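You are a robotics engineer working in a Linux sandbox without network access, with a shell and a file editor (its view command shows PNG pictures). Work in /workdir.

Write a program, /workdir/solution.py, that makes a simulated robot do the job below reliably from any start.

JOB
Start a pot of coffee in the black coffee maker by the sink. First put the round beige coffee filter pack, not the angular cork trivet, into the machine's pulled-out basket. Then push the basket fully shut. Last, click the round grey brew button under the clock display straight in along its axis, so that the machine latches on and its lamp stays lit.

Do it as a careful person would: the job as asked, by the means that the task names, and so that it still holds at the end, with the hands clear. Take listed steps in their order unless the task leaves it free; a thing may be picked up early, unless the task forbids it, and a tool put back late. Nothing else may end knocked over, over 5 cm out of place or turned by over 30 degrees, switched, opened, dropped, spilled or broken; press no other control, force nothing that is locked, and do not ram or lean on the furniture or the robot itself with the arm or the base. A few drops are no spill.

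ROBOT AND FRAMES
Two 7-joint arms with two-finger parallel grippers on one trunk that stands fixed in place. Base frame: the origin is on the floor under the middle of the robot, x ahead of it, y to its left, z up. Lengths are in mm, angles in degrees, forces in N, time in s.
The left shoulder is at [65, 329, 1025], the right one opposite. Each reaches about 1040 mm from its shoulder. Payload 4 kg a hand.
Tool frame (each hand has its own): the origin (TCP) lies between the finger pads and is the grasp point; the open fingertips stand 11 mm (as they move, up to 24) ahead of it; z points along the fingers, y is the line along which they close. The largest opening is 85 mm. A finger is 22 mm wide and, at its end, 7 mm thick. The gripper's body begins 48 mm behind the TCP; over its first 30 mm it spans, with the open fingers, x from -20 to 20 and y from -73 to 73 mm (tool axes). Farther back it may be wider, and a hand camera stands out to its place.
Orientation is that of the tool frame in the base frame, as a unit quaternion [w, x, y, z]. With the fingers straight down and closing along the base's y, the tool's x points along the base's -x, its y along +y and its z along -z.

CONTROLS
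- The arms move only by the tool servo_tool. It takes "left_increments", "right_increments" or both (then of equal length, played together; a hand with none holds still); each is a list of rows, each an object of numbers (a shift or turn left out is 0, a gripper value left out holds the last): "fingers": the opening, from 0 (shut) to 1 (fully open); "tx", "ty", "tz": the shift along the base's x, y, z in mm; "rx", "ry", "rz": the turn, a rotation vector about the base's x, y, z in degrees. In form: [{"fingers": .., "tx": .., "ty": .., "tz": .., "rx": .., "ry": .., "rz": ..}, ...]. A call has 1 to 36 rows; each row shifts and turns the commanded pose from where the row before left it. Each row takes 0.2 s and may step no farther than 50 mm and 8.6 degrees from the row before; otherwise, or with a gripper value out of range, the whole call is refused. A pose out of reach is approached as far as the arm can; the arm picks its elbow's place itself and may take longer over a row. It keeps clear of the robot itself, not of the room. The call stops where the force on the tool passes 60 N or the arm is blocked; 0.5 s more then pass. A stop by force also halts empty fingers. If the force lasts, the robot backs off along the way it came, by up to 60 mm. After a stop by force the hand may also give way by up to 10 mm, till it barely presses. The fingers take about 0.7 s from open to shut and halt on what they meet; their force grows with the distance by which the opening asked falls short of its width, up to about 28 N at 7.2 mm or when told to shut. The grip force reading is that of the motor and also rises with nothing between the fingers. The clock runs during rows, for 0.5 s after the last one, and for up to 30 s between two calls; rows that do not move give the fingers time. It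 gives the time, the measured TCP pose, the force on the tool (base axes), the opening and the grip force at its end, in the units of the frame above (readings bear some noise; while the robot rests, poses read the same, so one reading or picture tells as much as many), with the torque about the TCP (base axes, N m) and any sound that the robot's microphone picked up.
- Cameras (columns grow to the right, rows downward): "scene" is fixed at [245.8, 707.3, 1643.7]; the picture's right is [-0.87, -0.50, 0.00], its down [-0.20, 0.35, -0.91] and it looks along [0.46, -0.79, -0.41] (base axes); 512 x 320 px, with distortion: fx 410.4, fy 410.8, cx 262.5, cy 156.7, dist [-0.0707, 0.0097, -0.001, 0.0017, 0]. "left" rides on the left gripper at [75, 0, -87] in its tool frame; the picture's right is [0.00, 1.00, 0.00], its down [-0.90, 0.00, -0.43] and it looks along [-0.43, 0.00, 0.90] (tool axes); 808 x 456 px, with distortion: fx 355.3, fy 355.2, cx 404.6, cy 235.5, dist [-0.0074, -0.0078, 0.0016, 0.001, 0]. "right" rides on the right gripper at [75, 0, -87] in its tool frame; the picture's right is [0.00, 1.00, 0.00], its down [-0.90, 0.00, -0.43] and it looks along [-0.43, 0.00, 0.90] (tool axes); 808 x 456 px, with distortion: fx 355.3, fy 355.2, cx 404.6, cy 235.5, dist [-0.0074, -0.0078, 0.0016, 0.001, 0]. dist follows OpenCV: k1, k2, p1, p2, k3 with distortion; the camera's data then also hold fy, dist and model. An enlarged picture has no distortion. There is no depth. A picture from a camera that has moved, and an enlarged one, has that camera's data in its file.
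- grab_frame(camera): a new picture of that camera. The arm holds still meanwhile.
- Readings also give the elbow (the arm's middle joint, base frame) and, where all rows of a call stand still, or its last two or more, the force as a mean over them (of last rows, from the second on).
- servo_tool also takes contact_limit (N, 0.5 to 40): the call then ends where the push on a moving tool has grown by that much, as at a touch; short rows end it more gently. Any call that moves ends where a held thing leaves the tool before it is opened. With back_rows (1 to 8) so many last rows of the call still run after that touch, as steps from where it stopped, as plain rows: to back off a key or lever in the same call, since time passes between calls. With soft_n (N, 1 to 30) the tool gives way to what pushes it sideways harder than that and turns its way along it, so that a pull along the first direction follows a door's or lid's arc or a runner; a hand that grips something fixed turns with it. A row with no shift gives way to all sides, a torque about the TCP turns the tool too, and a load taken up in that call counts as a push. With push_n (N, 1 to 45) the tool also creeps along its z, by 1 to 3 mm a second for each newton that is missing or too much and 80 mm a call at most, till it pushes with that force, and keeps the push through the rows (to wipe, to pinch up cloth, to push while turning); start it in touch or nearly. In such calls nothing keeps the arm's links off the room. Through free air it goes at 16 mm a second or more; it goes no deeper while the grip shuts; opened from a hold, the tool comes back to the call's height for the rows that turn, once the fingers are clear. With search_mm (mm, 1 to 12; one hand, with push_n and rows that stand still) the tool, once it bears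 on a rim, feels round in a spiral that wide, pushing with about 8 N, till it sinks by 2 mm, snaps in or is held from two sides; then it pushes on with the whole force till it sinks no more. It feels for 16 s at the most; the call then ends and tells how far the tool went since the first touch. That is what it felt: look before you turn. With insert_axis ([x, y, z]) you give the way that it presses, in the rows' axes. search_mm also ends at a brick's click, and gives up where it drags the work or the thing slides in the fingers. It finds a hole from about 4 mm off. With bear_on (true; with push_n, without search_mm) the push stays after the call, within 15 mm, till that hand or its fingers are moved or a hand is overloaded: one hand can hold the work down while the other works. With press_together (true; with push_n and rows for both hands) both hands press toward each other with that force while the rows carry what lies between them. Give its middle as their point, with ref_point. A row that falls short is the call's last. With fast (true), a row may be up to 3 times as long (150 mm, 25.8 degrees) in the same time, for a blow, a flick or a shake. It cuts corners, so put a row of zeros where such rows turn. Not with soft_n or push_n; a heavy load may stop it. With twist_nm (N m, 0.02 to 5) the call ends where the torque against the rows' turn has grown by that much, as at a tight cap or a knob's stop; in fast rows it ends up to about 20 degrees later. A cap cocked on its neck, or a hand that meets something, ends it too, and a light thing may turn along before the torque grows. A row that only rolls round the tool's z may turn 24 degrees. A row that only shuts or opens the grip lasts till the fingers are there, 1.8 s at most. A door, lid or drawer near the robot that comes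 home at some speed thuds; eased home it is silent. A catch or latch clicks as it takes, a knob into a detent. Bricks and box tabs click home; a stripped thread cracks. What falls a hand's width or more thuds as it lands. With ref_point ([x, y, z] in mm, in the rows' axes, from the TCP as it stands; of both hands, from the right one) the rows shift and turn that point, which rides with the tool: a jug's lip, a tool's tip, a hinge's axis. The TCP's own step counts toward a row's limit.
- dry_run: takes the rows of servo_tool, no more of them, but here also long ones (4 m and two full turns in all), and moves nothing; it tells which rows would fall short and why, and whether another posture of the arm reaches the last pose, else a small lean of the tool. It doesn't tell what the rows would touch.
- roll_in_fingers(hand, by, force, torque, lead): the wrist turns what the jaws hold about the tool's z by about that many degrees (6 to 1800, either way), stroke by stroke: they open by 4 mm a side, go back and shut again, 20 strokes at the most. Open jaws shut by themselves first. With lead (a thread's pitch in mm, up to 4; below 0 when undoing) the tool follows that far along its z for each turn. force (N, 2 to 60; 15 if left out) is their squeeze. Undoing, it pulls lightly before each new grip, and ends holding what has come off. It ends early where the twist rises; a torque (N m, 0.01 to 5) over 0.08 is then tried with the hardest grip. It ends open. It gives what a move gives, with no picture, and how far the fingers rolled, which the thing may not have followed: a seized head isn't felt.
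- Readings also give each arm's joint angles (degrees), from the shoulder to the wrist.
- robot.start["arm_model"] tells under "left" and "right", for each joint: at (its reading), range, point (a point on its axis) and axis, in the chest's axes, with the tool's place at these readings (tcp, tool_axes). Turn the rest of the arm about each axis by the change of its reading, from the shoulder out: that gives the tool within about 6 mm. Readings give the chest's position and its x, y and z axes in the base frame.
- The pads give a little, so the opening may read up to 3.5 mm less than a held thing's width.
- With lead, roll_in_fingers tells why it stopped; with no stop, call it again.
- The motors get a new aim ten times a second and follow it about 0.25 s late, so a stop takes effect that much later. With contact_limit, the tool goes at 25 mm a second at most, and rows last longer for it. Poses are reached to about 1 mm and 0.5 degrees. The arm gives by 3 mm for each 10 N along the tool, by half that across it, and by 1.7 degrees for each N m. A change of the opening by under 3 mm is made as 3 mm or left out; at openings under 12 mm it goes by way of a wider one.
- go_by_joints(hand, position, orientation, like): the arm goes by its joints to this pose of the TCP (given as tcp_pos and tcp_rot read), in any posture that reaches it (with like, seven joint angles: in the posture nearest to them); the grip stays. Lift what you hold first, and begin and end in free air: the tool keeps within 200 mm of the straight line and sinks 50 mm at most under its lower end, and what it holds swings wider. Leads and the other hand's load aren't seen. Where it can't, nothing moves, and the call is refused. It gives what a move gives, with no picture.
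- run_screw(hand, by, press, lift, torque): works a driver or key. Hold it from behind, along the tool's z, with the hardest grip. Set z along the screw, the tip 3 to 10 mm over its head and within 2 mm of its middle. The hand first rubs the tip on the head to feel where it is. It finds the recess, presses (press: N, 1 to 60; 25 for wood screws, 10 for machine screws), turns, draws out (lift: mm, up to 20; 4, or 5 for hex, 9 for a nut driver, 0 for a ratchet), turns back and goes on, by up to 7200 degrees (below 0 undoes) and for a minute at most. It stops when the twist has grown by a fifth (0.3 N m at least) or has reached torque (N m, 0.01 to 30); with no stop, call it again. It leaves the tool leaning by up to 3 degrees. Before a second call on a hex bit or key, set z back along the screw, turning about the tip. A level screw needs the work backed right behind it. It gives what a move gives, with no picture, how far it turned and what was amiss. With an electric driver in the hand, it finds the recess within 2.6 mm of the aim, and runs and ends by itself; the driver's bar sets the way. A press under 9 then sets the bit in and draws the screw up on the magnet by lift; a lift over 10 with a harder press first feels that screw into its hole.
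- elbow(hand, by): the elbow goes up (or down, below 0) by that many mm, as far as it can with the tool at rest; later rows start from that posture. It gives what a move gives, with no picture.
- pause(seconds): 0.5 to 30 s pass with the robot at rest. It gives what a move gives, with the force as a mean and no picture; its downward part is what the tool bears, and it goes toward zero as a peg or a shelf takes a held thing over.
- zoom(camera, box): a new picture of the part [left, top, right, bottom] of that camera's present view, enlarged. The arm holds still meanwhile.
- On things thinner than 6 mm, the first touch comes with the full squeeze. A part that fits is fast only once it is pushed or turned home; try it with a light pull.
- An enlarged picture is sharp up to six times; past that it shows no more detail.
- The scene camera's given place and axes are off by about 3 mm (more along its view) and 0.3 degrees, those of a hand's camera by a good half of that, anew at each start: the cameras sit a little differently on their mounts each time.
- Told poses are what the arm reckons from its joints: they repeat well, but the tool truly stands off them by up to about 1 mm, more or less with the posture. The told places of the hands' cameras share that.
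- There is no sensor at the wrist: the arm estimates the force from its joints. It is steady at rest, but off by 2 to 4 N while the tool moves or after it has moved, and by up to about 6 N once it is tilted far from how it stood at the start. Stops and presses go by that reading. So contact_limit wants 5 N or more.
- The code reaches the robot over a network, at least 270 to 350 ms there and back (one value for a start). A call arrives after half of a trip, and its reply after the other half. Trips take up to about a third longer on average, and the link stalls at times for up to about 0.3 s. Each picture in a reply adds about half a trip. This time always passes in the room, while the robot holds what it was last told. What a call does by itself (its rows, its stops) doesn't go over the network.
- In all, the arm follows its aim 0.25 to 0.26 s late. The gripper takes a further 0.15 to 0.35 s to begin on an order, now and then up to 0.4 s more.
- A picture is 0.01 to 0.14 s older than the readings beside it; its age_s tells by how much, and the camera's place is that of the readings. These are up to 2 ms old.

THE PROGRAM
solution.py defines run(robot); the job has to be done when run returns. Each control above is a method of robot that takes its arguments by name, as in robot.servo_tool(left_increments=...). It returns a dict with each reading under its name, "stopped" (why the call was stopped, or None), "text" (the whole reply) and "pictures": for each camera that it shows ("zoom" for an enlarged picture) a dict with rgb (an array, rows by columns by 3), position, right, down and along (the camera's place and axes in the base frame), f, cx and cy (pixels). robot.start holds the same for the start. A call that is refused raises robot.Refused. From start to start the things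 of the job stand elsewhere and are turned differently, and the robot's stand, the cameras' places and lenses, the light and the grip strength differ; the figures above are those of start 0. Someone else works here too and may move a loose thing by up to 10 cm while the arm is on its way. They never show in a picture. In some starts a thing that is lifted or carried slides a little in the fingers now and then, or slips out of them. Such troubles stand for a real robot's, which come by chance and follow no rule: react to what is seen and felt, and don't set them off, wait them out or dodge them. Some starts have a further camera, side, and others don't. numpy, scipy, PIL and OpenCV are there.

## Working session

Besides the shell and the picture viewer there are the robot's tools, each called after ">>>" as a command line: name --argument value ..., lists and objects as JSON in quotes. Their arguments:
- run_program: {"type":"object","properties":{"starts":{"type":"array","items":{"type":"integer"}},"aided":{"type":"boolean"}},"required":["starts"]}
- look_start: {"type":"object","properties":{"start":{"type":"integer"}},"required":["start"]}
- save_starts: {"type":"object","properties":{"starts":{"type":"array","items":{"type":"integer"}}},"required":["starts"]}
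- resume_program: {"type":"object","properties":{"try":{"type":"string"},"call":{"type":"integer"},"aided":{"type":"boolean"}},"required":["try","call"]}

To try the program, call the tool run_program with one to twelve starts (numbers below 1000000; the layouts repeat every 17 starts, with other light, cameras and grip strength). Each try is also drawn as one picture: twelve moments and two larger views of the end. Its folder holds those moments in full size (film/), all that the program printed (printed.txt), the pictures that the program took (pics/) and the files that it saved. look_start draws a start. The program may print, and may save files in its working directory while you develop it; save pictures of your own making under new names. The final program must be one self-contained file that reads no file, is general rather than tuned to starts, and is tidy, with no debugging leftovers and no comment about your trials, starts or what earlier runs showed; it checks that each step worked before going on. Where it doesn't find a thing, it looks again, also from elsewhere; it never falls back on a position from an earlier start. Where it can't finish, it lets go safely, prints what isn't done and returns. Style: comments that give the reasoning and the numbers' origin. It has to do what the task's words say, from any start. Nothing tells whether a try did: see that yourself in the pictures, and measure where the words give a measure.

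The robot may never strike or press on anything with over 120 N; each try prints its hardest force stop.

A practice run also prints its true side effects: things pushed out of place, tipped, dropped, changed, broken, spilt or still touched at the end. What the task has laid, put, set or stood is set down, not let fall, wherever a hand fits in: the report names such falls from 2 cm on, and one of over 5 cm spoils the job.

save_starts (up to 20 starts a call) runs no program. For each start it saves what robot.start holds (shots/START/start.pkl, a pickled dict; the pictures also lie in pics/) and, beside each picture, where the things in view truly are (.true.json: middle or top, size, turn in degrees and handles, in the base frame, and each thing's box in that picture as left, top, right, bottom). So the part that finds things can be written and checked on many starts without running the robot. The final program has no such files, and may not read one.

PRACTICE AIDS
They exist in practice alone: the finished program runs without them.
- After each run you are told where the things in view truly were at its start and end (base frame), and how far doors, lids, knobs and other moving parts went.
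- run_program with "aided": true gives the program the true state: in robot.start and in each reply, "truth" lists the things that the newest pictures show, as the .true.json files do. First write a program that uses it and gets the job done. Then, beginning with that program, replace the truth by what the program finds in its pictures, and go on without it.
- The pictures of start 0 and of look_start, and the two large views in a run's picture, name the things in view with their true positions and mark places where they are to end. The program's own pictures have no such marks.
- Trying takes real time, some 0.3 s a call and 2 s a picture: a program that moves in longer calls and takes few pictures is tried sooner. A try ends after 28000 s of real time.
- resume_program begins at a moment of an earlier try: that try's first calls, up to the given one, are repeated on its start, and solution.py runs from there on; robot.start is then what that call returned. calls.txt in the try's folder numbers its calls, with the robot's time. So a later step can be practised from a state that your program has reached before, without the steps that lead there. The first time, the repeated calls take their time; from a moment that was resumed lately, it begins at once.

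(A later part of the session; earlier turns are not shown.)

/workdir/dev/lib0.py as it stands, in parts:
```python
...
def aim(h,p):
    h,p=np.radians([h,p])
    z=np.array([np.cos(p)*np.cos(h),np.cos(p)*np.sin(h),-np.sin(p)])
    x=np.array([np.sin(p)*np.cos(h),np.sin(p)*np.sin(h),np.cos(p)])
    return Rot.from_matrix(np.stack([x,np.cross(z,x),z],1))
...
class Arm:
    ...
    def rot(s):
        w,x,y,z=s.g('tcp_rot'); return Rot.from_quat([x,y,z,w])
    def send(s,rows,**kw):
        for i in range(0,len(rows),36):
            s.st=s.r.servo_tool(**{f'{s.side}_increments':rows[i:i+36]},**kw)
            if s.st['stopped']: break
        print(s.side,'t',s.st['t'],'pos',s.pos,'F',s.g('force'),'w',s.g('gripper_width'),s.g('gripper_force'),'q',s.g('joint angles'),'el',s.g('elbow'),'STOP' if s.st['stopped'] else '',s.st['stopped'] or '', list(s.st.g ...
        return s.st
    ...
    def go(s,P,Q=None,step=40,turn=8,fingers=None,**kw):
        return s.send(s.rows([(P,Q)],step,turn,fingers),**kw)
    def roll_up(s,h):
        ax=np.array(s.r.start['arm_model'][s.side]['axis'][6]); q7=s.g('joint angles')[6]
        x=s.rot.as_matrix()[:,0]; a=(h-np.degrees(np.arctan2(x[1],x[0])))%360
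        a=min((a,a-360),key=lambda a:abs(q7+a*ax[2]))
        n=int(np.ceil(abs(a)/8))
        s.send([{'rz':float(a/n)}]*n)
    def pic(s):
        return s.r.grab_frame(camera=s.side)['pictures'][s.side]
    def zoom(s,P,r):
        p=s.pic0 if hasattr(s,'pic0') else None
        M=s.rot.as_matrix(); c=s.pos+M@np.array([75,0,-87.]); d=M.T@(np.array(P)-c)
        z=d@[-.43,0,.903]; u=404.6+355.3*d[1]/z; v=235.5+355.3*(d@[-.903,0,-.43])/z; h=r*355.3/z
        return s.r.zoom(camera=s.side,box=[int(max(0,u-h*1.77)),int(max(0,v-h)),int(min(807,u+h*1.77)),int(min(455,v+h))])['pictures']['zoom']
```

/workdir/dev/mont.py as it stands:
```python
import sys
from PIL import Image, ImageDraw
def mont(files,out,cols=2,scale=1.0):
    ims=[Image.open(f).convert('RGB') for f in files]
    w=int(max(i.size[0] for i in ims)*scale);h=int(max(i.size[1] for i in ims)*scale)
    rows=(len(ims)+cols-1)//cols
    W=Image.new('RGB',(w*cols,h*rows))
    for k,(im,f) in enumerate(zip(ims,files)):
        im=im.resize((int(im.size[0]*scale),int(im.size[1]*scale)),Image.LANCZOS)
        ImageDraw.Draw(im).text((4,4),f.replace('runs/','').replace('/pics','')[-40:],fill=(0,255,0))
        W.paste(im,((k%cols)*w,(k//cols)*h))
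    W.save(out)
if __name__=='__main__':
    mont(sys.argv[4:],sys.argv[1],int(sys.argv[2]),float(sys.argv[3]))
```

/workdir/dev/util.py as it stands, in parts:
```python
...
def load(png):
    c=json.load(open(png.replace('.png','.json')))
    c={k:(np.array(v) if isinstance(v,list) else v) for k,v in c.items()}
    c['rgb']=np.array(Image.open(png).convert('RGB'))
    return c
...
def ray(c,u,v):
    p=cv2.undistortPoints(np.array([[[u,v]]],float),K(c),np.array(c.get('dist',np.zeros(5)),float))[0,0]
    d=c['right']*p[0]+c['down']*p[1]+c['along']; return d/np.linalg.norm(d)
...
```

>>> run_program --starts '[6]' --aided true

```text
start 6: the program ran to its end; ended at 117 s after 73 calls; force stops 0; side effects: none; picture: runs/005_start6/film.png
truly, at the start (base frame, mm): coffee filter pack middle [780.0, -145.0, 930.0], turned 24.0 degrees; inside of the coffee filter basket top [869.0, -138.0, 1124.0], turned -123.0 degrees; coffee filter basket middle [865.0, -144.0, 1131.0], slid to 140.0 (shut 0.0, open 140.0); brew button middle [868.0, 30.0, 1169.0], slid to -0.0 (shut 0.0, open 3.0); toilet door middle [608.0, 615.0, 896.0], turned to 0.0 degrees (shut 0.0, open 100.0)
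truly, at the end (base frame, mm): coffee filter pack middle [844.0, -217.0, 930.0], turned 27.0 degrees; coffee filter basket middle [942.0, -28.0, 1131.0], slid to 0.0 (shut 0.0, open 140.0); brew button middle [869.0, 29.0, 1169.0], slid to -0.0 (shut 0.0, open 3.0); coffee maker lid middle [944.0, -22.0, 1243.0], turned to 0.3 degrees (shut 0.0, open 130.0); coffee carafe middle [938.0, 5.0, 1029.0], turned -73.0 degrees; coffee maker middle [975.0, -40.0, 1078.0], turned -123.0 degrees; cork trivet middle [1002.0, -267.0, 926.0], turned -110.0 degrees; tap spout middle [744.0, -624.0, 1002.0], turned to 0.0 degrees (shut 0.0, open 80.0)
truly, parts that move: coffee filter basket slides from 0 (shut) to 140 (open) mm: 140 at the start, -0 to 140 on the way, 0 at the end; brew button slides from 0 (shut) to 3 (open) mm: -0 at the start, -0 to 3 on the way, -0 at the end; toilet door turns from 0 (shut) to 100 (open) degrees: 0 at the start, 0 to 0 on the way, 0 at the end; top sink drawer slides from 0 (shut) to 352 (open) mm: 0 at the start, 0 to 0 on the way, 0 at the end; coffee maker lid turns from 0 (shut) to 130 (open) degrees: 0 at the start, 0 to 0.3 on the way, 0.3 at the end; tap spout turns from 0 (shut) to 80 (open) degrees: 0 at the start, 0 to 0 on the way, 0 at the end; hot tap turns from 0 (shut) to 120 (open) degrees: 0 at the start, 0 to 0 on the way, 0 at the end
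about the tool's z of: [280.0, -70.0]"]
right t 95.8 pos [ 798.7 -241.4 1140.8] F [1.8, -0.9, -2.7] w 0.0 18.9 q [-14.2, 42.0, 1.5, 75.0, -92.8, 64.0, 115.2] el [332.1, -405.1, 1337.0]   []
left t 97.9 pos [ 812.6   65.5 1168.3] F [0.3, -1.9, 0.3] w 0.0 21.5 q [152.7, -57.0, 109.5, 92.3, 3.9, -27.0, 48.8] el [377.0, 478.0, 1259.2]   []
left t 99.6 pos [ 838.7   47.2 1169.7] F [-0.4, -1.2, 0.5] w 0.0 21.7 q [156.8, -58.8, 110.9, 85.5, 4.0, -23.7, 49.5] el [393.9, 457.9, 1247.9]   []
left t 102.8 pos [ 844.3   45.  1169. ] F [-1.0, -1.8, -1.3] w 0.0 21.7 q [157.7, -59.0, 111.6, 84.3, 3.6, -23.8, 49.6] el [395.9, 452.0, 1246.8]   []
    ["left joints allow a turn about the tool's z of: [180.0, -340.0]"]
left t 104.0 pos [ 845.3   43.  1169.2] F [0.2, -0.7, -0.8] w 0.0 21.7 q [158.1, -59.0, 111.8, 84.0, 3.4, -23.7, 49.7] el [397.1, 450.0, 1247.0]   []
    ["left joints allow a turn about the tool's z of: [180.0, -340.0]"]
left t 105.2 pos [ 846.6   43.9 1169.1] F [-0.9, -1.5, 0.4] w 0.0 17.1 q [157.8, -59.6, 111.2, 83.5, 4.3, -22.8, 49.7] el [398.1, 453.2, 1243.0]   []
    ["left joints allow a turn about the tool's z of: [180.0, -340.0]"]
left t 106.7 pos [ 847.9   43.1 1168.5] F [-1.7, 1.7, 0.4] w 0.0 17.0 q [158.0, -59.6, 111.4, 83.2, 4.1, -22.8, 49.7] el [399.2, 452.0, 1243.0]   []
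    ["left joints allow a turn about the tool's z of: [180.0, -340.0]", 'heard: click']
left t 108.1 pos [ 848.9   42.  1168.6] F [-3.9, 2.9, -0.7] w 0.0 17.0 q [158.6, -59.1, 112.1, 83.2, 3.2, -23.5, 49.7] el [399.1, 447.0, 1246.1]   []
    ["left joints allow a turn about the tool's z of: [180.0, -340.0]"]
left t 109.5 pos [ 848.5   41.4 1168.9] F [-7.7, 6.0, -0.9] w 0.0 17.9 q [158.5, -59.3, 111.9, 83.0, 3.5, -22.9, 49.7] el [399.0, 448.1, 1244.9]   []
    ["left joints allow a turn about the tool's z of: [180.0, -340.0]"]
left t 111.1 pos [ 850.5   39.5 1171.3] F [-10.3, 7.4, 1.2] w 0.0 17.2 q [158.9, -59.3, 111.9, 82.2, 3.5, -22.6, 49.8] el [400.0, 445.9, 1243.9]   []
    ["left joints allow a turn about the tool's z of: [180.0, -340.0]"]
left t 112.8 pos [ 852.3   38.6 1171.2] F [-12.4, 7.6, 4.1] w 0.0 16.7 q [159.0, -60.1, 111.4, 81.9, 4.5, -22.9, 49.9] el [402.9, 447.0, 1239.0]   []
    ["left joints allow a turn about the tool's z of: [180.0, -340.0]"]
left t 115.6 pos [ 783.3   85.1 1165.7] F [0.4, -1.3, 1.1] w 0.0 21.7 q [147.7, -55.9, 107.2, 99.2, 4.8, -29.3, 48.1] el [358.9, 503.0, 1265.8]   []
    ["left joints allow a turn about the tool's z of: [190.0, -340.0]"]
```

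```bash
cd /workdir; grep -v "joints allow a turn[^']*\"\]$" runs/005_start6/printed.txt | cut -c1-230 | head -48; ls runs/005_start6/pics/*.png | xargs -n1 basename | tr '\n' ' '; python3 dev/mont.py dev/a.png 3 0.7 $(ls runs/005_start6/pics/*.png | grep -v 000_ | head -12)
```

```text
right t 5.2 pos [ 373.5 -335.2 1128.9] F [0.6, -1.1, 1.6] w 85.3 0.1 q [69.7, -4.3, 67.0, 92.9, 4.0, 88.8, 7.1] el [60.0, -357.0, 1444.9]   []
left t 9.9 pos [ 373.5  334.9 1128.8] F [0.3, 0.4, 0.2] w 85.3 0.1 q [68.4, -3.7, 66.6, 92.7, 3.2, 88.9, 27.9] el [61.1, 353.2, 1445.2]   []
left t 13.2 pos [ 498.8  230.7 1151.2] F [0.8, -1.9, 0.3] w 85.3 0.1 q [95.8, -65.8, 77.9, 139.8, 21.4, -15.6, 43.1] el [109.0, 707.9, 1203.2]   []
left t 15.8 pos [705.9  62.2 919.3] F [0.2, -0.8, 0.3] w 85.3 0.1 q [141.7, -113.0, 78.5, 85.8, 41.8, 28.0, 70.3] el [371.9, 563.2, 866.1]   []
right t 18.9 pos [ 659.9 -166.4 1089.9] F [1.6, -3.7, -1.5] w 85.3 0.1 q [58.3, 22.9, 57.8, 94.5, -35.6, 33.8, 22.8] el [156.2, -191.0, 1410.0]   []
right t 20.5 pos [ 750.3 -149.7  999. ] F [3.1, -1.8, -0.8] w 85.3 0.1 q [40.7, 37.2, 41.3, 86.2, -49.0, 27.3, 32.5] el [260.1, -166.8, 1357.1]   []
right t 22.7 pos [ 779.5 -144.   964.4] F [3.1, -2.5, -1.0] w 85.3 0.0 q [38.1, 43.1, 39.6, 82.1, -53.1, 26.3, 34.0] el [293.0, -156.1, 1329.1]   []
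right t 23.7 pos [ 779.7 -144.9  964.7] F [3.4, -3.2, -1.0] w 85.3 0.0 q [37.9, 43.0, 39.4, 82.1, -53.2, 26.3, 34.2] el [293.0, -156.9, 1330.0]   []
right t 31.9 pos [ 779.8 -145.   934.9] F [1.9, -0.1, 1.9] w 85.3 0.3 q [35.7, 44.4, 34.9, 84.0, -55.8, 21.7, 37.9] el [305.1, -161.9, 1323.0] STOP stopped in row 32 (right hand): the force on the tool changed by as much as was as
    ["right joints allow a turn about the tool's z of: [220.0, -230.0]", "stopped in row 32 (right hand): the force on the tool changed by as much as was asked; the commanded pose now lies on the row's line, as far along as the to
right t 33.9 pos [ 779.8 -144.9  937.2] F [1.7, -1.8, 0.5] w 85.3 0.1 q [35.3, 44.1, 34.5, 83.9, -55.7, 22.0, 38.5] el [305.1, -164.9, 1325.0]   []
right t 35.4 pos [ 779.8 -143.8  939.1] F [0.4, 0.2, 1.7] w 68.7 1.4 q [35.4, 43.9, 34.4, 84.0, -55.7, 21.6, 38.6] el [303.9, -164.9, 1326.1]   []
    ["right joints allow a turn about the tool's z of: [220.0, -230.0]"]
right t 37.3 pos [ 779.5 -145.3  967.4] F [0.1, -0.9, -1.7] w 68.4 0.1 q [38.1, 42.8, 39.5, 81.9, -51.8, 26.4, 33.1] el [291.8, -157.0, 1330.9]   []
    ["right joints allow a turn about the tool's z of: [220.0, -230.0]"]
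left t 40.7 pos [ 697.4  139.3 1169.5] F [0.2, -1.5, 0.0] w 85.3 0.1 q [133.1, -51.5, 99.9, 116.5, 5.8, -34.3, 45.8] el [291.8, 559.0, 1291.8]   []
right t 45.4 pos [ 865.7 -138.6 1189.5] F [2.3, -2.1, -0.4] w 68.4 0.0 q [15.9, 56.3, 57.7, 2.0, -53.7, 80.5, -3.4] el [402.1, -241.0, 1253.9]   []
right t 47.8 pos [ 868.4 -138.2 1160.3] F [2.6, -2.4, -0.1] w 68.4 0.1 q [24.4, 53.1, 57.2, 22.9, -51.3, 70.7, 6.1] el [373.3, -197.0, 1273.0]   []
right t 53.4 pos [ 868.8 -137.9 1142.5] F [2.8, -2.0, -0.2] w 68.4 0.4 q [26.7, 52.6, 56.6, 29.0, -50.7, 67.0, 8.8] el [365.0, -186.0, 1275.9] STOP stopped in row 24 (right hand): the force on the tool changed by as much as was as
    ["right joints allow a turn about the tool's z of: [180.0, -170.0]", "stopped in row 24 (right hand): the force on the tool changed by as much as was asked; the commanded pose now lies on the row's line, as far along as the to
right t 55.4 pos [ 868.8 -137.9 1143.4] F [1.5, -1.3, -1.6] w 68.4 0.2 q [25.9, 53.1, 56.7, 26.8, -50.6, 68.4, 7.8] el [368.9, -189.1, 1273.1]   []
right t 56.8 pos [ 868.8 -137.5 1143. ] F [1.4, -1.2, -1.7] w 85.3 0.0 q [25.9, 53.1, 56.7, 26.9, -50.6, 68.4, 7.8] el [368.9, -189.1, 1273.1]   []
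    ["right joints allow a turn about the tool's z of: [180.0, -170.0]"]
right t 59.1 pos [ 867.5 -138.9 1186.4] F [2.7, -3.3, -1.0] w 85.3 0.0 q [16.0, 56.4, 55.3, 2.7, -51.5, 79.9, -3.0] el [402.0, -241.0, 1253.0]   []
right t 62.4 pos [ 761.  -157.3 1214.3] F [2.5, -2.1, -1.2] w 85.3 0.0 q [40.5, 35.2, 59.2, 52.7, -41.8, 64.4, 15.8] el [253.1, -176.0, 1364.8]   []
right t 66.2 pos [ 762.8 -295.  1212.5] F [0.9, 0.6, -1.9] w 0.0 20.0 q [-19.1, 35.8, 4.5, 72.7, -88.1, 71.5, 106.1] el [291.1, -416.0, 1366.1]   []
right t 68.8 pos [ 787.2 -258.4 1144.6] F [0.8, -1.7, -1.5] w 0.0 19.3 q [-15.9, 41.0, 2.2, 76.3, -92.3, 66.3, 115.4] el [323.9, -411.2, 1342.0]   []
right t 73.0 pos [ 800.4 -239.9 1143.9] F [-0.4, -1.6, -1.9] w 0.0 19.6 q [-13.8, 41.7, 1.7, 74.9, -93.1, 63.6, 114.8] el [331.0, -402.1, 1339.0]   []
    ["right joints allow a turn about the tool's z of: [290.0, -60.0]"]
right t 74.9 pos [ 811.7 -220.  1142.8] F [2.2, -1.8, -2.0] w 0.0 20.0 q [-12.0, 42.9, 1.3, 72.8, -93.2, 61.9, 113.9] el [339.0, -394.9, 1333.1]   []
    ["right joints allow a turn about the tool's z of: [280.0, -60.0]"]
right t 76.7 pos [ 826.  -200.2 1143.5] F [1.8, -2.4, -3.2] w 0.0 19.6 q [-9.9, 44.1, 1.0, 70.2, -93.3, 59.6, 112.4] el [348.3, -386.0, 1327.0]   []
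    ["right joints allow a turn about the tool's z of: [280.0, -60.0]"]
right t 78.7 pos [ 838.9 -179.2 1143.4] F [1.2, -1.3, -2.0] w 0.0 19.4 q [-7.8, 45.4, 0.8, 67.7, -93.4, 57.3, 111.1] el [356.0, -376.1, 1319.9]   []
    ["right joints allow a turn about the tool's z of: [280.0, -60.0]"]
right t 80.7 pos [ 852.6 -157.4 1143.2] F [-0.4, -4.1, -1.4] w 0.0 19.9 q [-5.6, 46.9, 0.6, 64.6, -93.2, 55.1, 109.3] el [364.9, -365.8, 1311.9]   []
    ["right joints allow a turn about the tool's z of: [280.0, -60.0]"]
right t 82.6 pos [ 866.7 -136.7 1143.4] F [1.1, -2.0, -1.8] w 0.0 20.1 q [-3.6, 48.7, 0.7, 60.9, -92.6, 53.2, 107.1] el [375.1, -355.0, 1302.2]   []
    ["right joints allow a turn about the tool's z of: [280.0, -60.0]"]
right t 85.2 pos [ 868.2 -133.4 1142.7] F [0.8, -1.9, -2.4] w 0.0 19.6 q [-3.3, 48.9, 0.6, 60.7, -92.7, 52.8, 107.0] el [376.0, -354.1, 1301.0]   []
    ["right joints allow a turn about the tool's z of: [280.0, -70.0]"]
right t 87.3 pos [ 870.3 -131.7 1143.1] F [2.0, -1.2, -1.8] w 0.0 19.2 q [-3.0, 49.1, 0.8, 60.1, -92.4, 52.5, 106.9] el [376.8, -352.0, 1299.9]   []
    ["right joints allow a turn about the tool's z of: [280.0, -70.0]"]
right t 88.8 pos [ 870.9 -129.6 1142.8] F [1.1, -2.2, -1.7] w 0.0 19.5 q [-2.9, 49.2, 0.7, 59.9, -92.6, 52.3, 106.5] el [377.9, -351.1, 1300.1]   []
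    ["right joints allow a turn about the tool's z of: [280.0, -70.0]"]
right t 90.4 pos [ 870.9 -129.3 1142.8] F [-3.7, -6.3, -2.8] w 0.0 19.4 q [-2.7, 49.0, 0.6, 60.3, -92.7, 51.8, 106.7] el [376.9, -351.1, 1301.0]   []
    ["right joints allow a turn about the tool's z of: [280.0, -70.0]"]
right t 92.4 pos [ 873.2 -126.5 1146. ] F [-7.8, -8.3, -2.0] w 0.0 19.6 q [-2.5, 49.5, 0.8, 58.8, -92.1, 52.1, 105.5] el [380.2, -350.0, 1298.0]   []
000_left.png 000_right.png 000_scene.png 007_zoom.png 011_right.png 014_right.png 016_zoom.png 019_right.png 020_zoom.png 023_right.png 026_right.png 027_zoom.png 031_right.png 032_zoom.png 036_right.png 037_zoom.png 042_right.png 044_right.png 048_right.png 049_zoom.png 058_right.png 059_zoom.png 067_right.png 068_zoom.png 071_right.png 074_left.png 075_zoom.png 086_left.png 087_zoom.png 090_zoom.png 091_left.png 
```

View /workdir/dev/a.png

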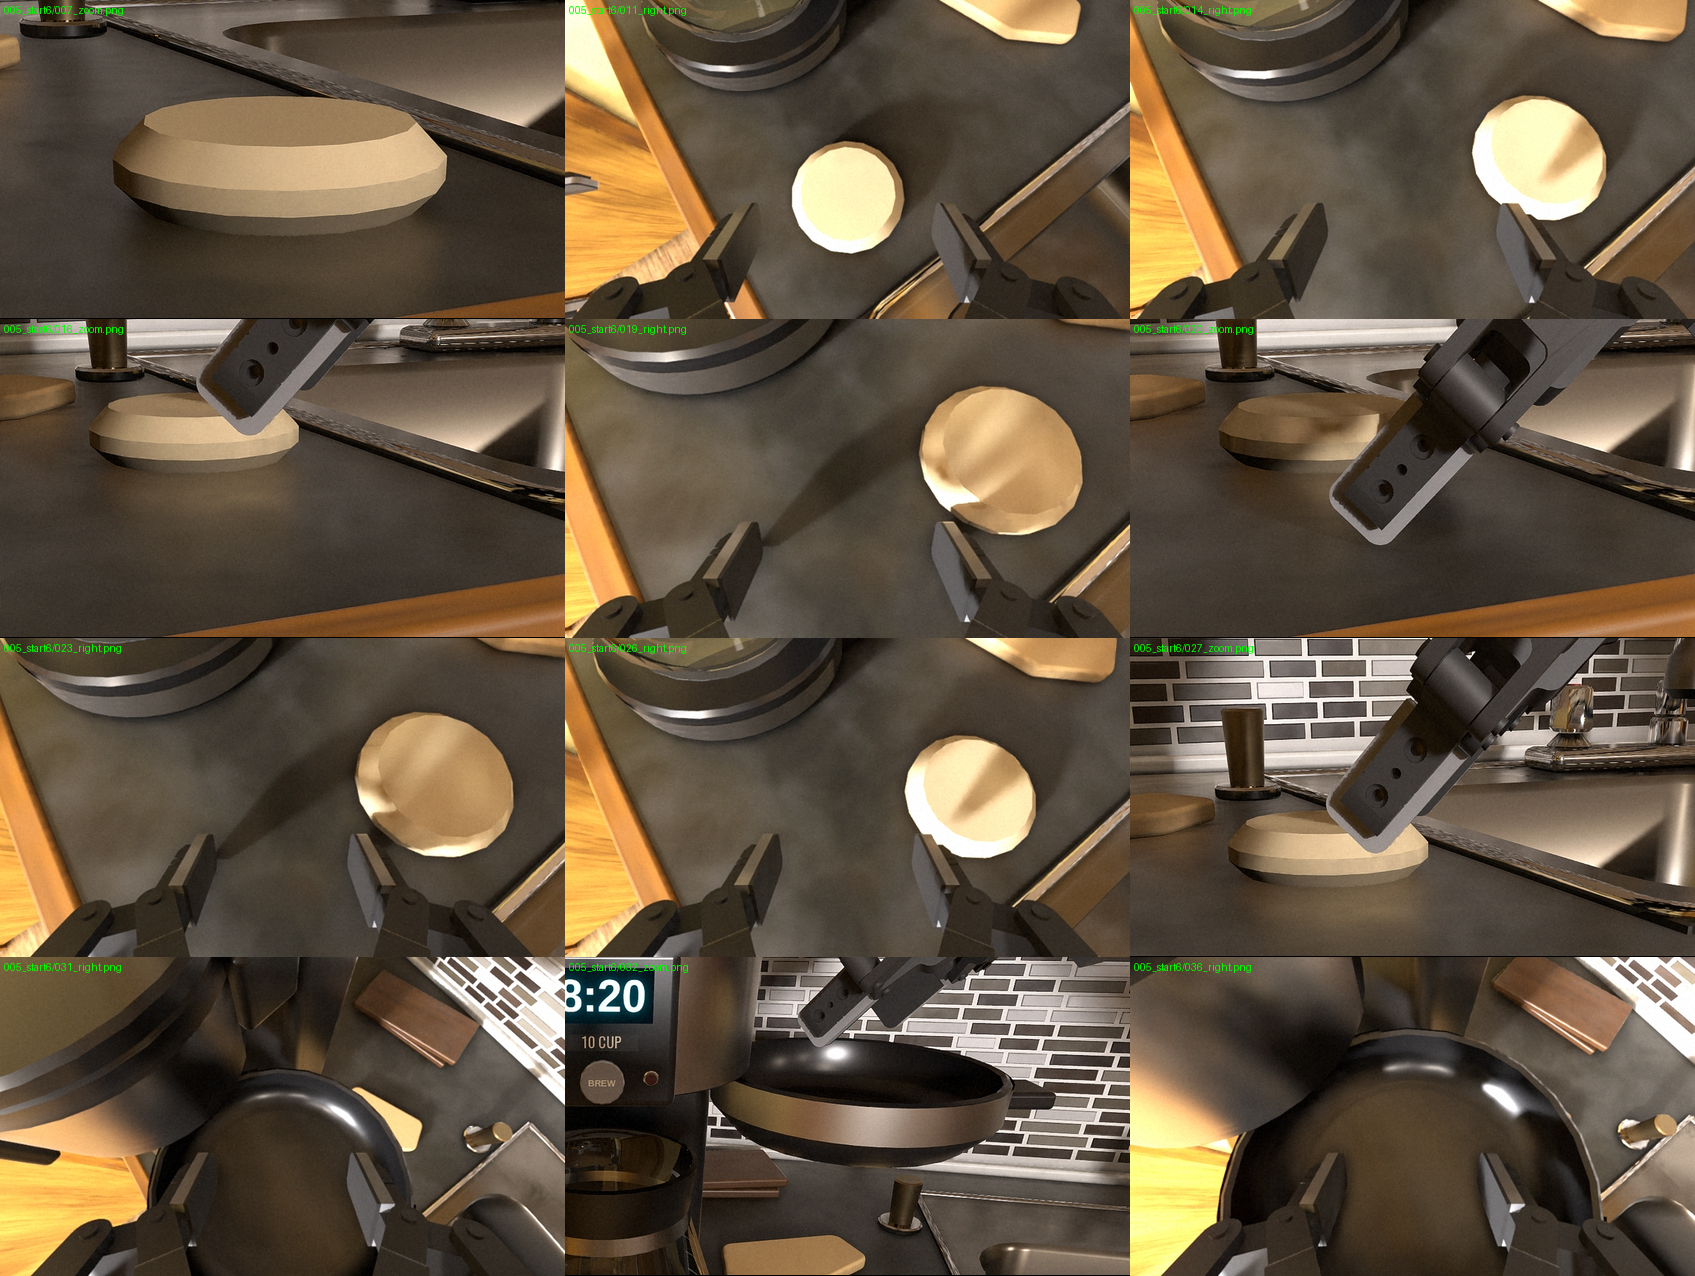

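```bash
cd /workdir; grep "stopped in row" runs/005_start6/printed.txt | grep "^    " | head -1; grep -c heard runs/005_start6/printed.txt; cd runs/005_start6/pics; python3 ../../../dev/mont.py /workdir/dev/a.png 3 0.7 037_zoom.png 044_right.png 048_right.png 049_zoom.png 059_zoom.png 067_right.png 068_zoom.png 071_right.png 074_left.png 087_zoom.png 090_zoom.png 091_left.png
```

```text
    ["right joints allow a turn about the tool's z of: [220.0, -230.0]", "stopped in row 32 (right hand): the force on the tool changed by as much as was asked; the commanded pose now lies on the row's line, as far along as the tool got"]
1
```

View /workdir/dev/a.png

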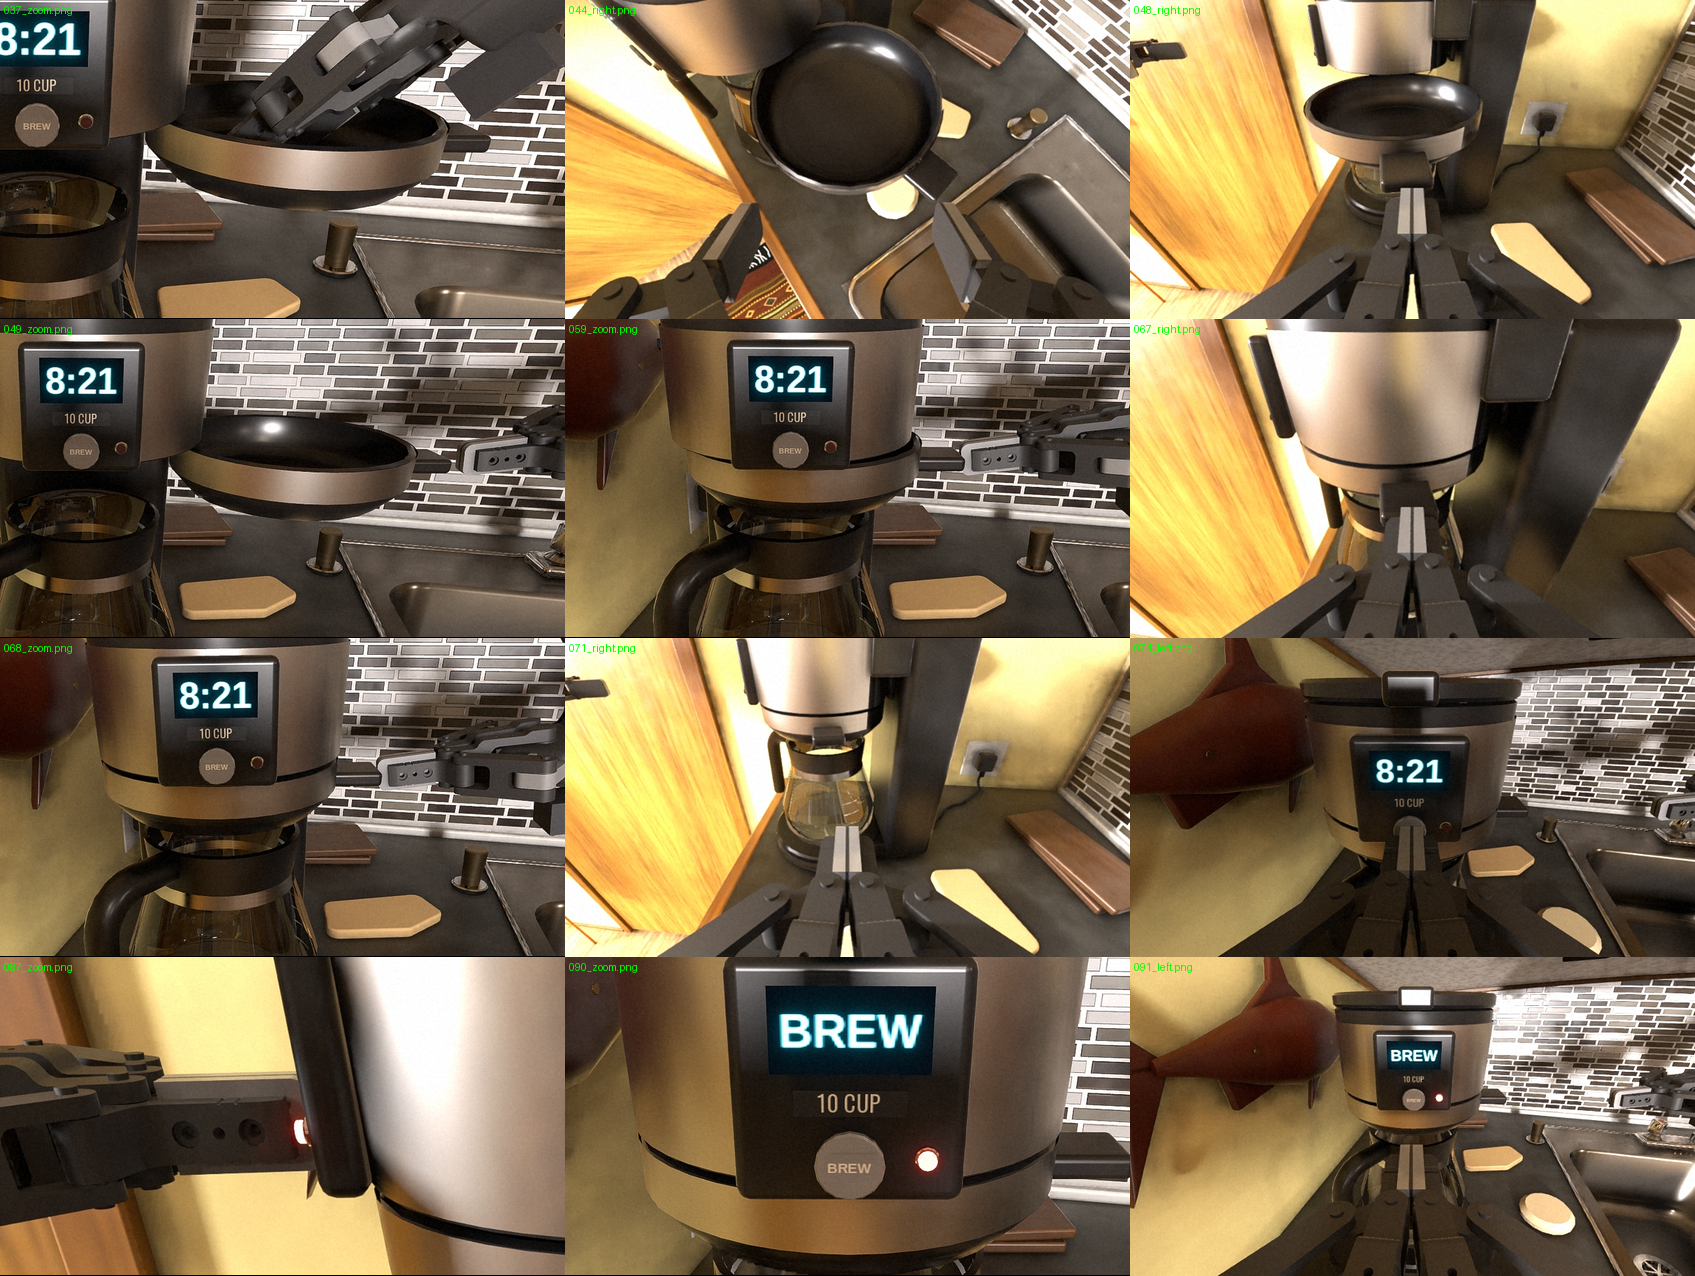

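```bash
cd /workdir; cat dev/lib0.py > solution.py; cat >> solution.py <<'E'
def run(robot):
    L=Arm(robot,'left');R=Arm(robot,'right')
    R.roll_up(10); L.roll_up(-30)
    L.go([520,260,1200],aim(-30,5))
    L.go([520,200,1250],aim(-90,-25))
    R.go([600,-220,1200],aim(0,30))
    for k in range(4): R.send([{}]*3)
    for k in range(4): R.send([{'ty':0.5}])
    L.pic(); L.zoom(R.pos-R.rot.apply([0,0,100]),170)
    L.go([560,200,1350],aim(-100,-5)); L.pic()
    R.go([600,-120,1200],aim(90,40))
    L.go([600,200,1250],aim(-90,-25)); L.pic()
E
```

```text
(no output)
```

>>> run_program --starts '[1]' --aided true

```text
start 1: the program ran to its end; ended at 41 s after 20 calls; force stops 0; side effects: none; picture: runs/006_start1/film.png
truly, at the start (base frame, mm): coffee filter pack middle [712.0, -41.0, 931.0], turned -140.0 degrees; coffee filter basket middle [829.0, -109.0, 1131.0], slid to 140.0 (shut 0.0, open 140.0); brew button middle [832.0, 66.0, 1169.0], slid to -0.0 (shut 0.0, open 3.0); tap spout middle [708.0, -589.0, 1002.0], turned to 0.0 degrees (shut 0.0, open 80.0); toilet door middle [573.0, 651.0, 896.0], turned to 0.0 degrees (shut 0.0, open 100.0); hot tap middle [797.0, -631.0, 969.0], turned to 0.0 degrees (shut 0.0, open 120.0)
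truly, at the end (base frame, mm): coffee filter pack middle [712.0, -41.0, 931.0], turned -140.0 degrees; inside of the coffee filter basket top [834.0, -102.0, 1124.0], turned -123.0 degrees; coffee filter basket middle [829.0, -109.0, 1131.0], slid to 140.0 (shut 0.0, open 140.0); brew button middle [832.0, 66.0, 1169.0], slid to -0.0 (shut 0.0, open 3.0); coffee maker lid middle [907.0, 15.0, 1243.0], turned to 0.0 degrees (shut 0.0, open 130.0); coffee carafe middle [902.0, 42.0, 1029.0], turned -73.0 degrees; coffee maker middle [938.0, -3.0, 1078.0], turned -123.0 degrees
truly, parts that move: coffee filter basket slides from 0 (shut) to 140 (open) mm: 140 at the start, 140 to 140 on the way, 140 at the end; brew button slides from 0 (shut) to 3 (open) mm: -0 at the start, -0 to -0 on the way, -0 at the end; tap spout turns from 0 (shut) to 80 (open) degrees: 0 at the start, 0 to 0 on the way, 0 at the end; toilet door turns from 0 (shut) to 100 (open) degrees: 0 at the start, 0 to 0 on the way, 0 at the end; hot tap turns from 0 (shut) to 120 (open) degrees: 0 at the start, 0 to 0 on the way, 0 at the end; coffee maker lid turns from 0 (shut) to 130 (open) degrees: 0 at the start, 0 to 0 on the way, 0 at the end
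right t 5.6 pos [ 498.6 -335.2 1129.7] F [-0.5, 1.0, 0.2] w 85.3 0.0 q [16.0, 17.6, 24.8, 71.2, -7.1, 92.7, 17.7] el [186.1, -300.0, 1425.0]   []
left t 11.9 pos [ 373.5  335.1 1129.3] F [1.2, -0.5, -0.3] w 85.3 0.1 q [-120.9, -2.7, -113.6, 90.0, -2.3, 88.9, 37.4] el [61.2, 301.2, 1445.1]   []
left t 15.2 pos [ 519.9  259.7 1200.2] F [-3.4, 0.9, 0.8] w 85.3 0.2 q [-91.6, 44.8, -109.0, 134.2, 3.8, -18.3, 38.0] el [38.1, 622.1, 1327.0]   []
left t 17.9 pos [ 520.4  201.4 1248.8] F [-2.9, -2.5, -0.1] w 85.3 0.0 q [-46.8, 104.6, -126.8, 96.0, 14.9, 44.1, 61.7] el [328.1, 639.2, 924.1]   []
right t 20.8 pos [ 600.  -219.6 1199.4] F [-1.2, -4.7, -1.4] w 85.3 0.0 q [31.2, -1.3, 9.2, 108.2, 53.3, 23.9, -62.3] el [54.9, -339.1, 1445.0]   []
right t 22.2 pos [ 600.  -220.3 1199.6] F [-1.1, -4.7, -1.2] w 85.3 0.0 q [31.2, -1.4, 9.3, 108.3, 53.3, 23.8, -62.3] el [54.9, -339.1, 1445.0]   []
right t 23.7 pos [ 600.  -220.3 1199.6] F [-1.0, -4.7, -1.1] w 85.3 0.0 q [31.2, -1.4, 9.3, 108.3, 53.3, 23.8, -62.3] el [54.9, -339.1, 1445.0]   []
right t 25.2 pos [ 600.  -220.3 1199.6] F [-1.0, -4.7, -1.1] w 85.3 0.1 q [31.2, -1.4, 9.3, 108.3, 53.3, 23.8, -62.3] el [54.9, -339.1, 1445.0]   []
right t 26.7 pos [ 600.  -220.3 1199.6] F [-1.0, -4.7, -1.1] w 85.3 0.1 q [31.2, -1.4, 9.3, 108.3, 53.3, 23.8, -62.3] el [54.9, -339.1, 1445.0]   []
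right t 27.7 pos [ 600.1 -218.8 1199.6] F [-1.4, -4.7, -1.3] w 85.3 0.0 q [31.3, -1.2, 9.2, 108.1, 53.5, 24.0, -62.6] el [56.0, -338.9, 1444.9]   []
right t 28.8 pos [ 600.2 -218.8 1199.6] F [-1.4, -4.6, -1.3] w 85.3 0.1 q [31.3, -1.2, 9.2, 108.1, 53.5, 24.0, -62.6] el [56.0, -338.9, 1444.9]   []
right t 29.8 pos [ 600.2 -218.8 1199.6] F [-1.4, -4.6, -1.3] w 85.3 0.2 q [31.3, -1.2, 9.2, 108.1, 53.5, 24.0, -62.6] el [56.0, -338.9, 1444.9]   []
right t 30.9 pos [ 599.6 -218.  1199.5] F [-0.9, -4.9, -1.5] w 85.3 0.0 q [31.3, -1.3, 9.0, 108.2, 53.7, 24.1, -62.9] el [56.0, -338.9, 1444.9]   []
left t 33.7 pos [ 560.4  199.6 1350.7] F [-2.3, -3.9, -0.9] w 85.3 0.0 q [-36.5, 76.3, -125.7, 54.7, 11.3, 79.2, 53.6] el [378.6, 584.9, 1129.0]   []
right t 39.0 pos [ 598.7 -139.6 1201.3] F [-2.2, -1.8, 3.4] w 85.3 0.0 q [20.9, 21.3, 39.0, 77.4, -65.4, 84.1, 92.9] el [208.0, -281.0, 1415.0] STOP stopped in row 11 (right hand): the arm was blocked; the commanded pose is now the measured one []
left t 40.7 pos [ 600.1  198.9 1249.1] F [-3.2, -2.4, -0.5] w 85.3 0.2 q [-39.6, 101.4, -126.0, 78.5, 11.9, 53.3, 68.0] el [368.9, 606.0, 947.1]   []
```

```bash
cd /workdir; python3 dev/mont.py dev/a.png 2 1.0 $(ls runs/006_start1/pics/*.png | grep -v 000_)
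```

```text
(no output)
```

View /workdir/dev/a.png

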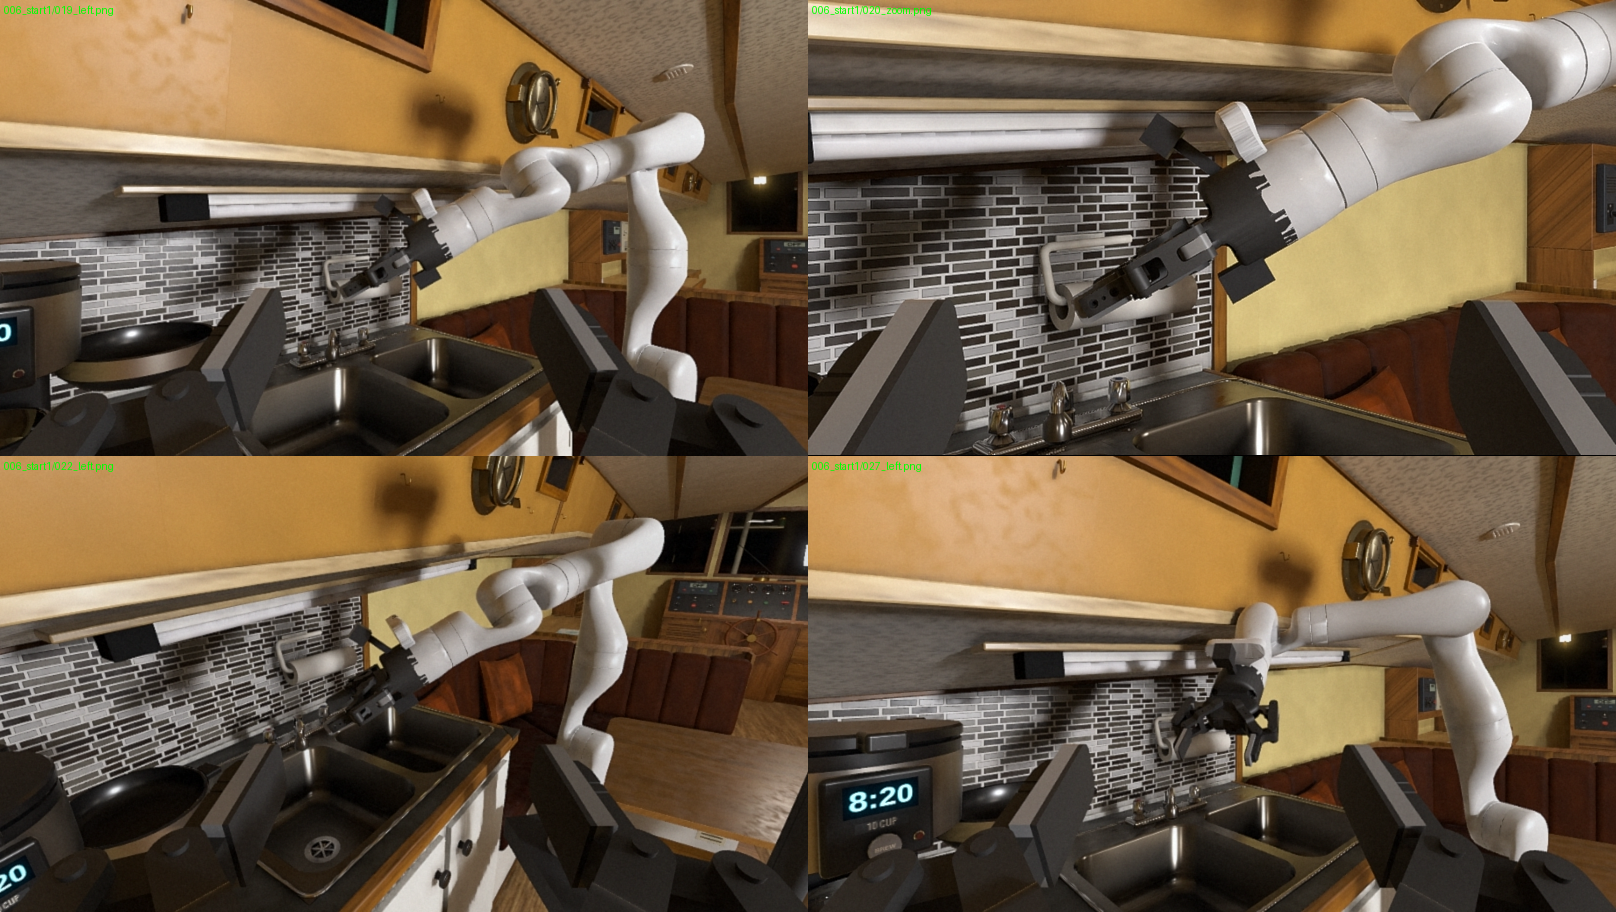

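```bash
cd /workdir; cat > dev/m3.py <<'E'
import sys; sys.path.insert(0,'dev')
from util import *
from lib0 import aim
c=load('runs/006_start1/pics/020_zoom.png'); T=np.array([599.6,-218,1199.5]); M=aim(0,30).as_matrix()
def tool(u,v,y):
    d=M.T@ray(c,u-808,v); o=M.T@(c['position']-T); return (o+d*(y-o[1])/d[1]).round(0)
for nm,u,v,y in (('cam top',1157,113,-15),('cam front',1140,137,-15),('cam back',1180,130,-15),('cam low',1163,155,-15),('mod top',1236,101,0),('mod front top',1215,112,-30),('mod back',1250,112,-30),('mod low',1262,158,-45),('box low front',1234,304,-15),('box low back',1275,283,-15),('box up front',1219,275,-15),('body top',1204,180,0),('tube top',1360,99,0),('tube low',1380,190,0),('tip low',1085,318,-45),('tip up',1074,297,-45),('knuckle low',1142,298,-60),('wrist top',1440,22,0),('wrist low',1500,135,-40)):
    print(nm,tool(u,v,y))
c=load('runs/006_start1/pics/027_left.png'); P=np.array([598.7,-139.6,1201.3])
for nm,u,v,dy in (('mod l',1205,645,-105),('mod r',1271,648,-105),('cam l',1212,655,-15),('cam r',1236,655,-15),('kn l',1172,730,-30),('kn r',1279,722,-30)):
    d=ray(c,u-808,v-456); print(nm,(c['position']+d*(P[1]+dy-c['position'][1])/d[1]-P).round(0))
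E
python3 dev/m3.py
```

```text
cam top [  97.  -15. -105.]
cam front [ 88. -15. -85.]
cam back [  78.  -15. -113.]
cam low [ 68. -15. -93.]
mod top [  77.    0. -161.]
mod front top [  75.  -30. -141.]
mod back [  63.  -30. -162.]
mod low [  30.  -45. -152.]
box low front [-52. -15. -84.]
box low back [ -54.  -15. -117.]
box up front [-28. -15. -85.]
body top [  38.    0. -110.]
tube top [  32.    0. -242.]
tube low [ -35.    0. -221.]
tip low [ -4. -45.   9.]
tip up [ 12. -45.   8.]
knuckle low [-11. -60. -35.]
wrist top [  52.    0. -322.]
wrist low [ -38.  -40. -303.]
mod l [  15. -105.  149.]
mod r [ -88. -105.  144.]
cam l [  4. -15. 125.]
cam r [-28. -15. 125.]
kn l [ 58. -30.  25.]
kn r [-87. -30.  36.]
```

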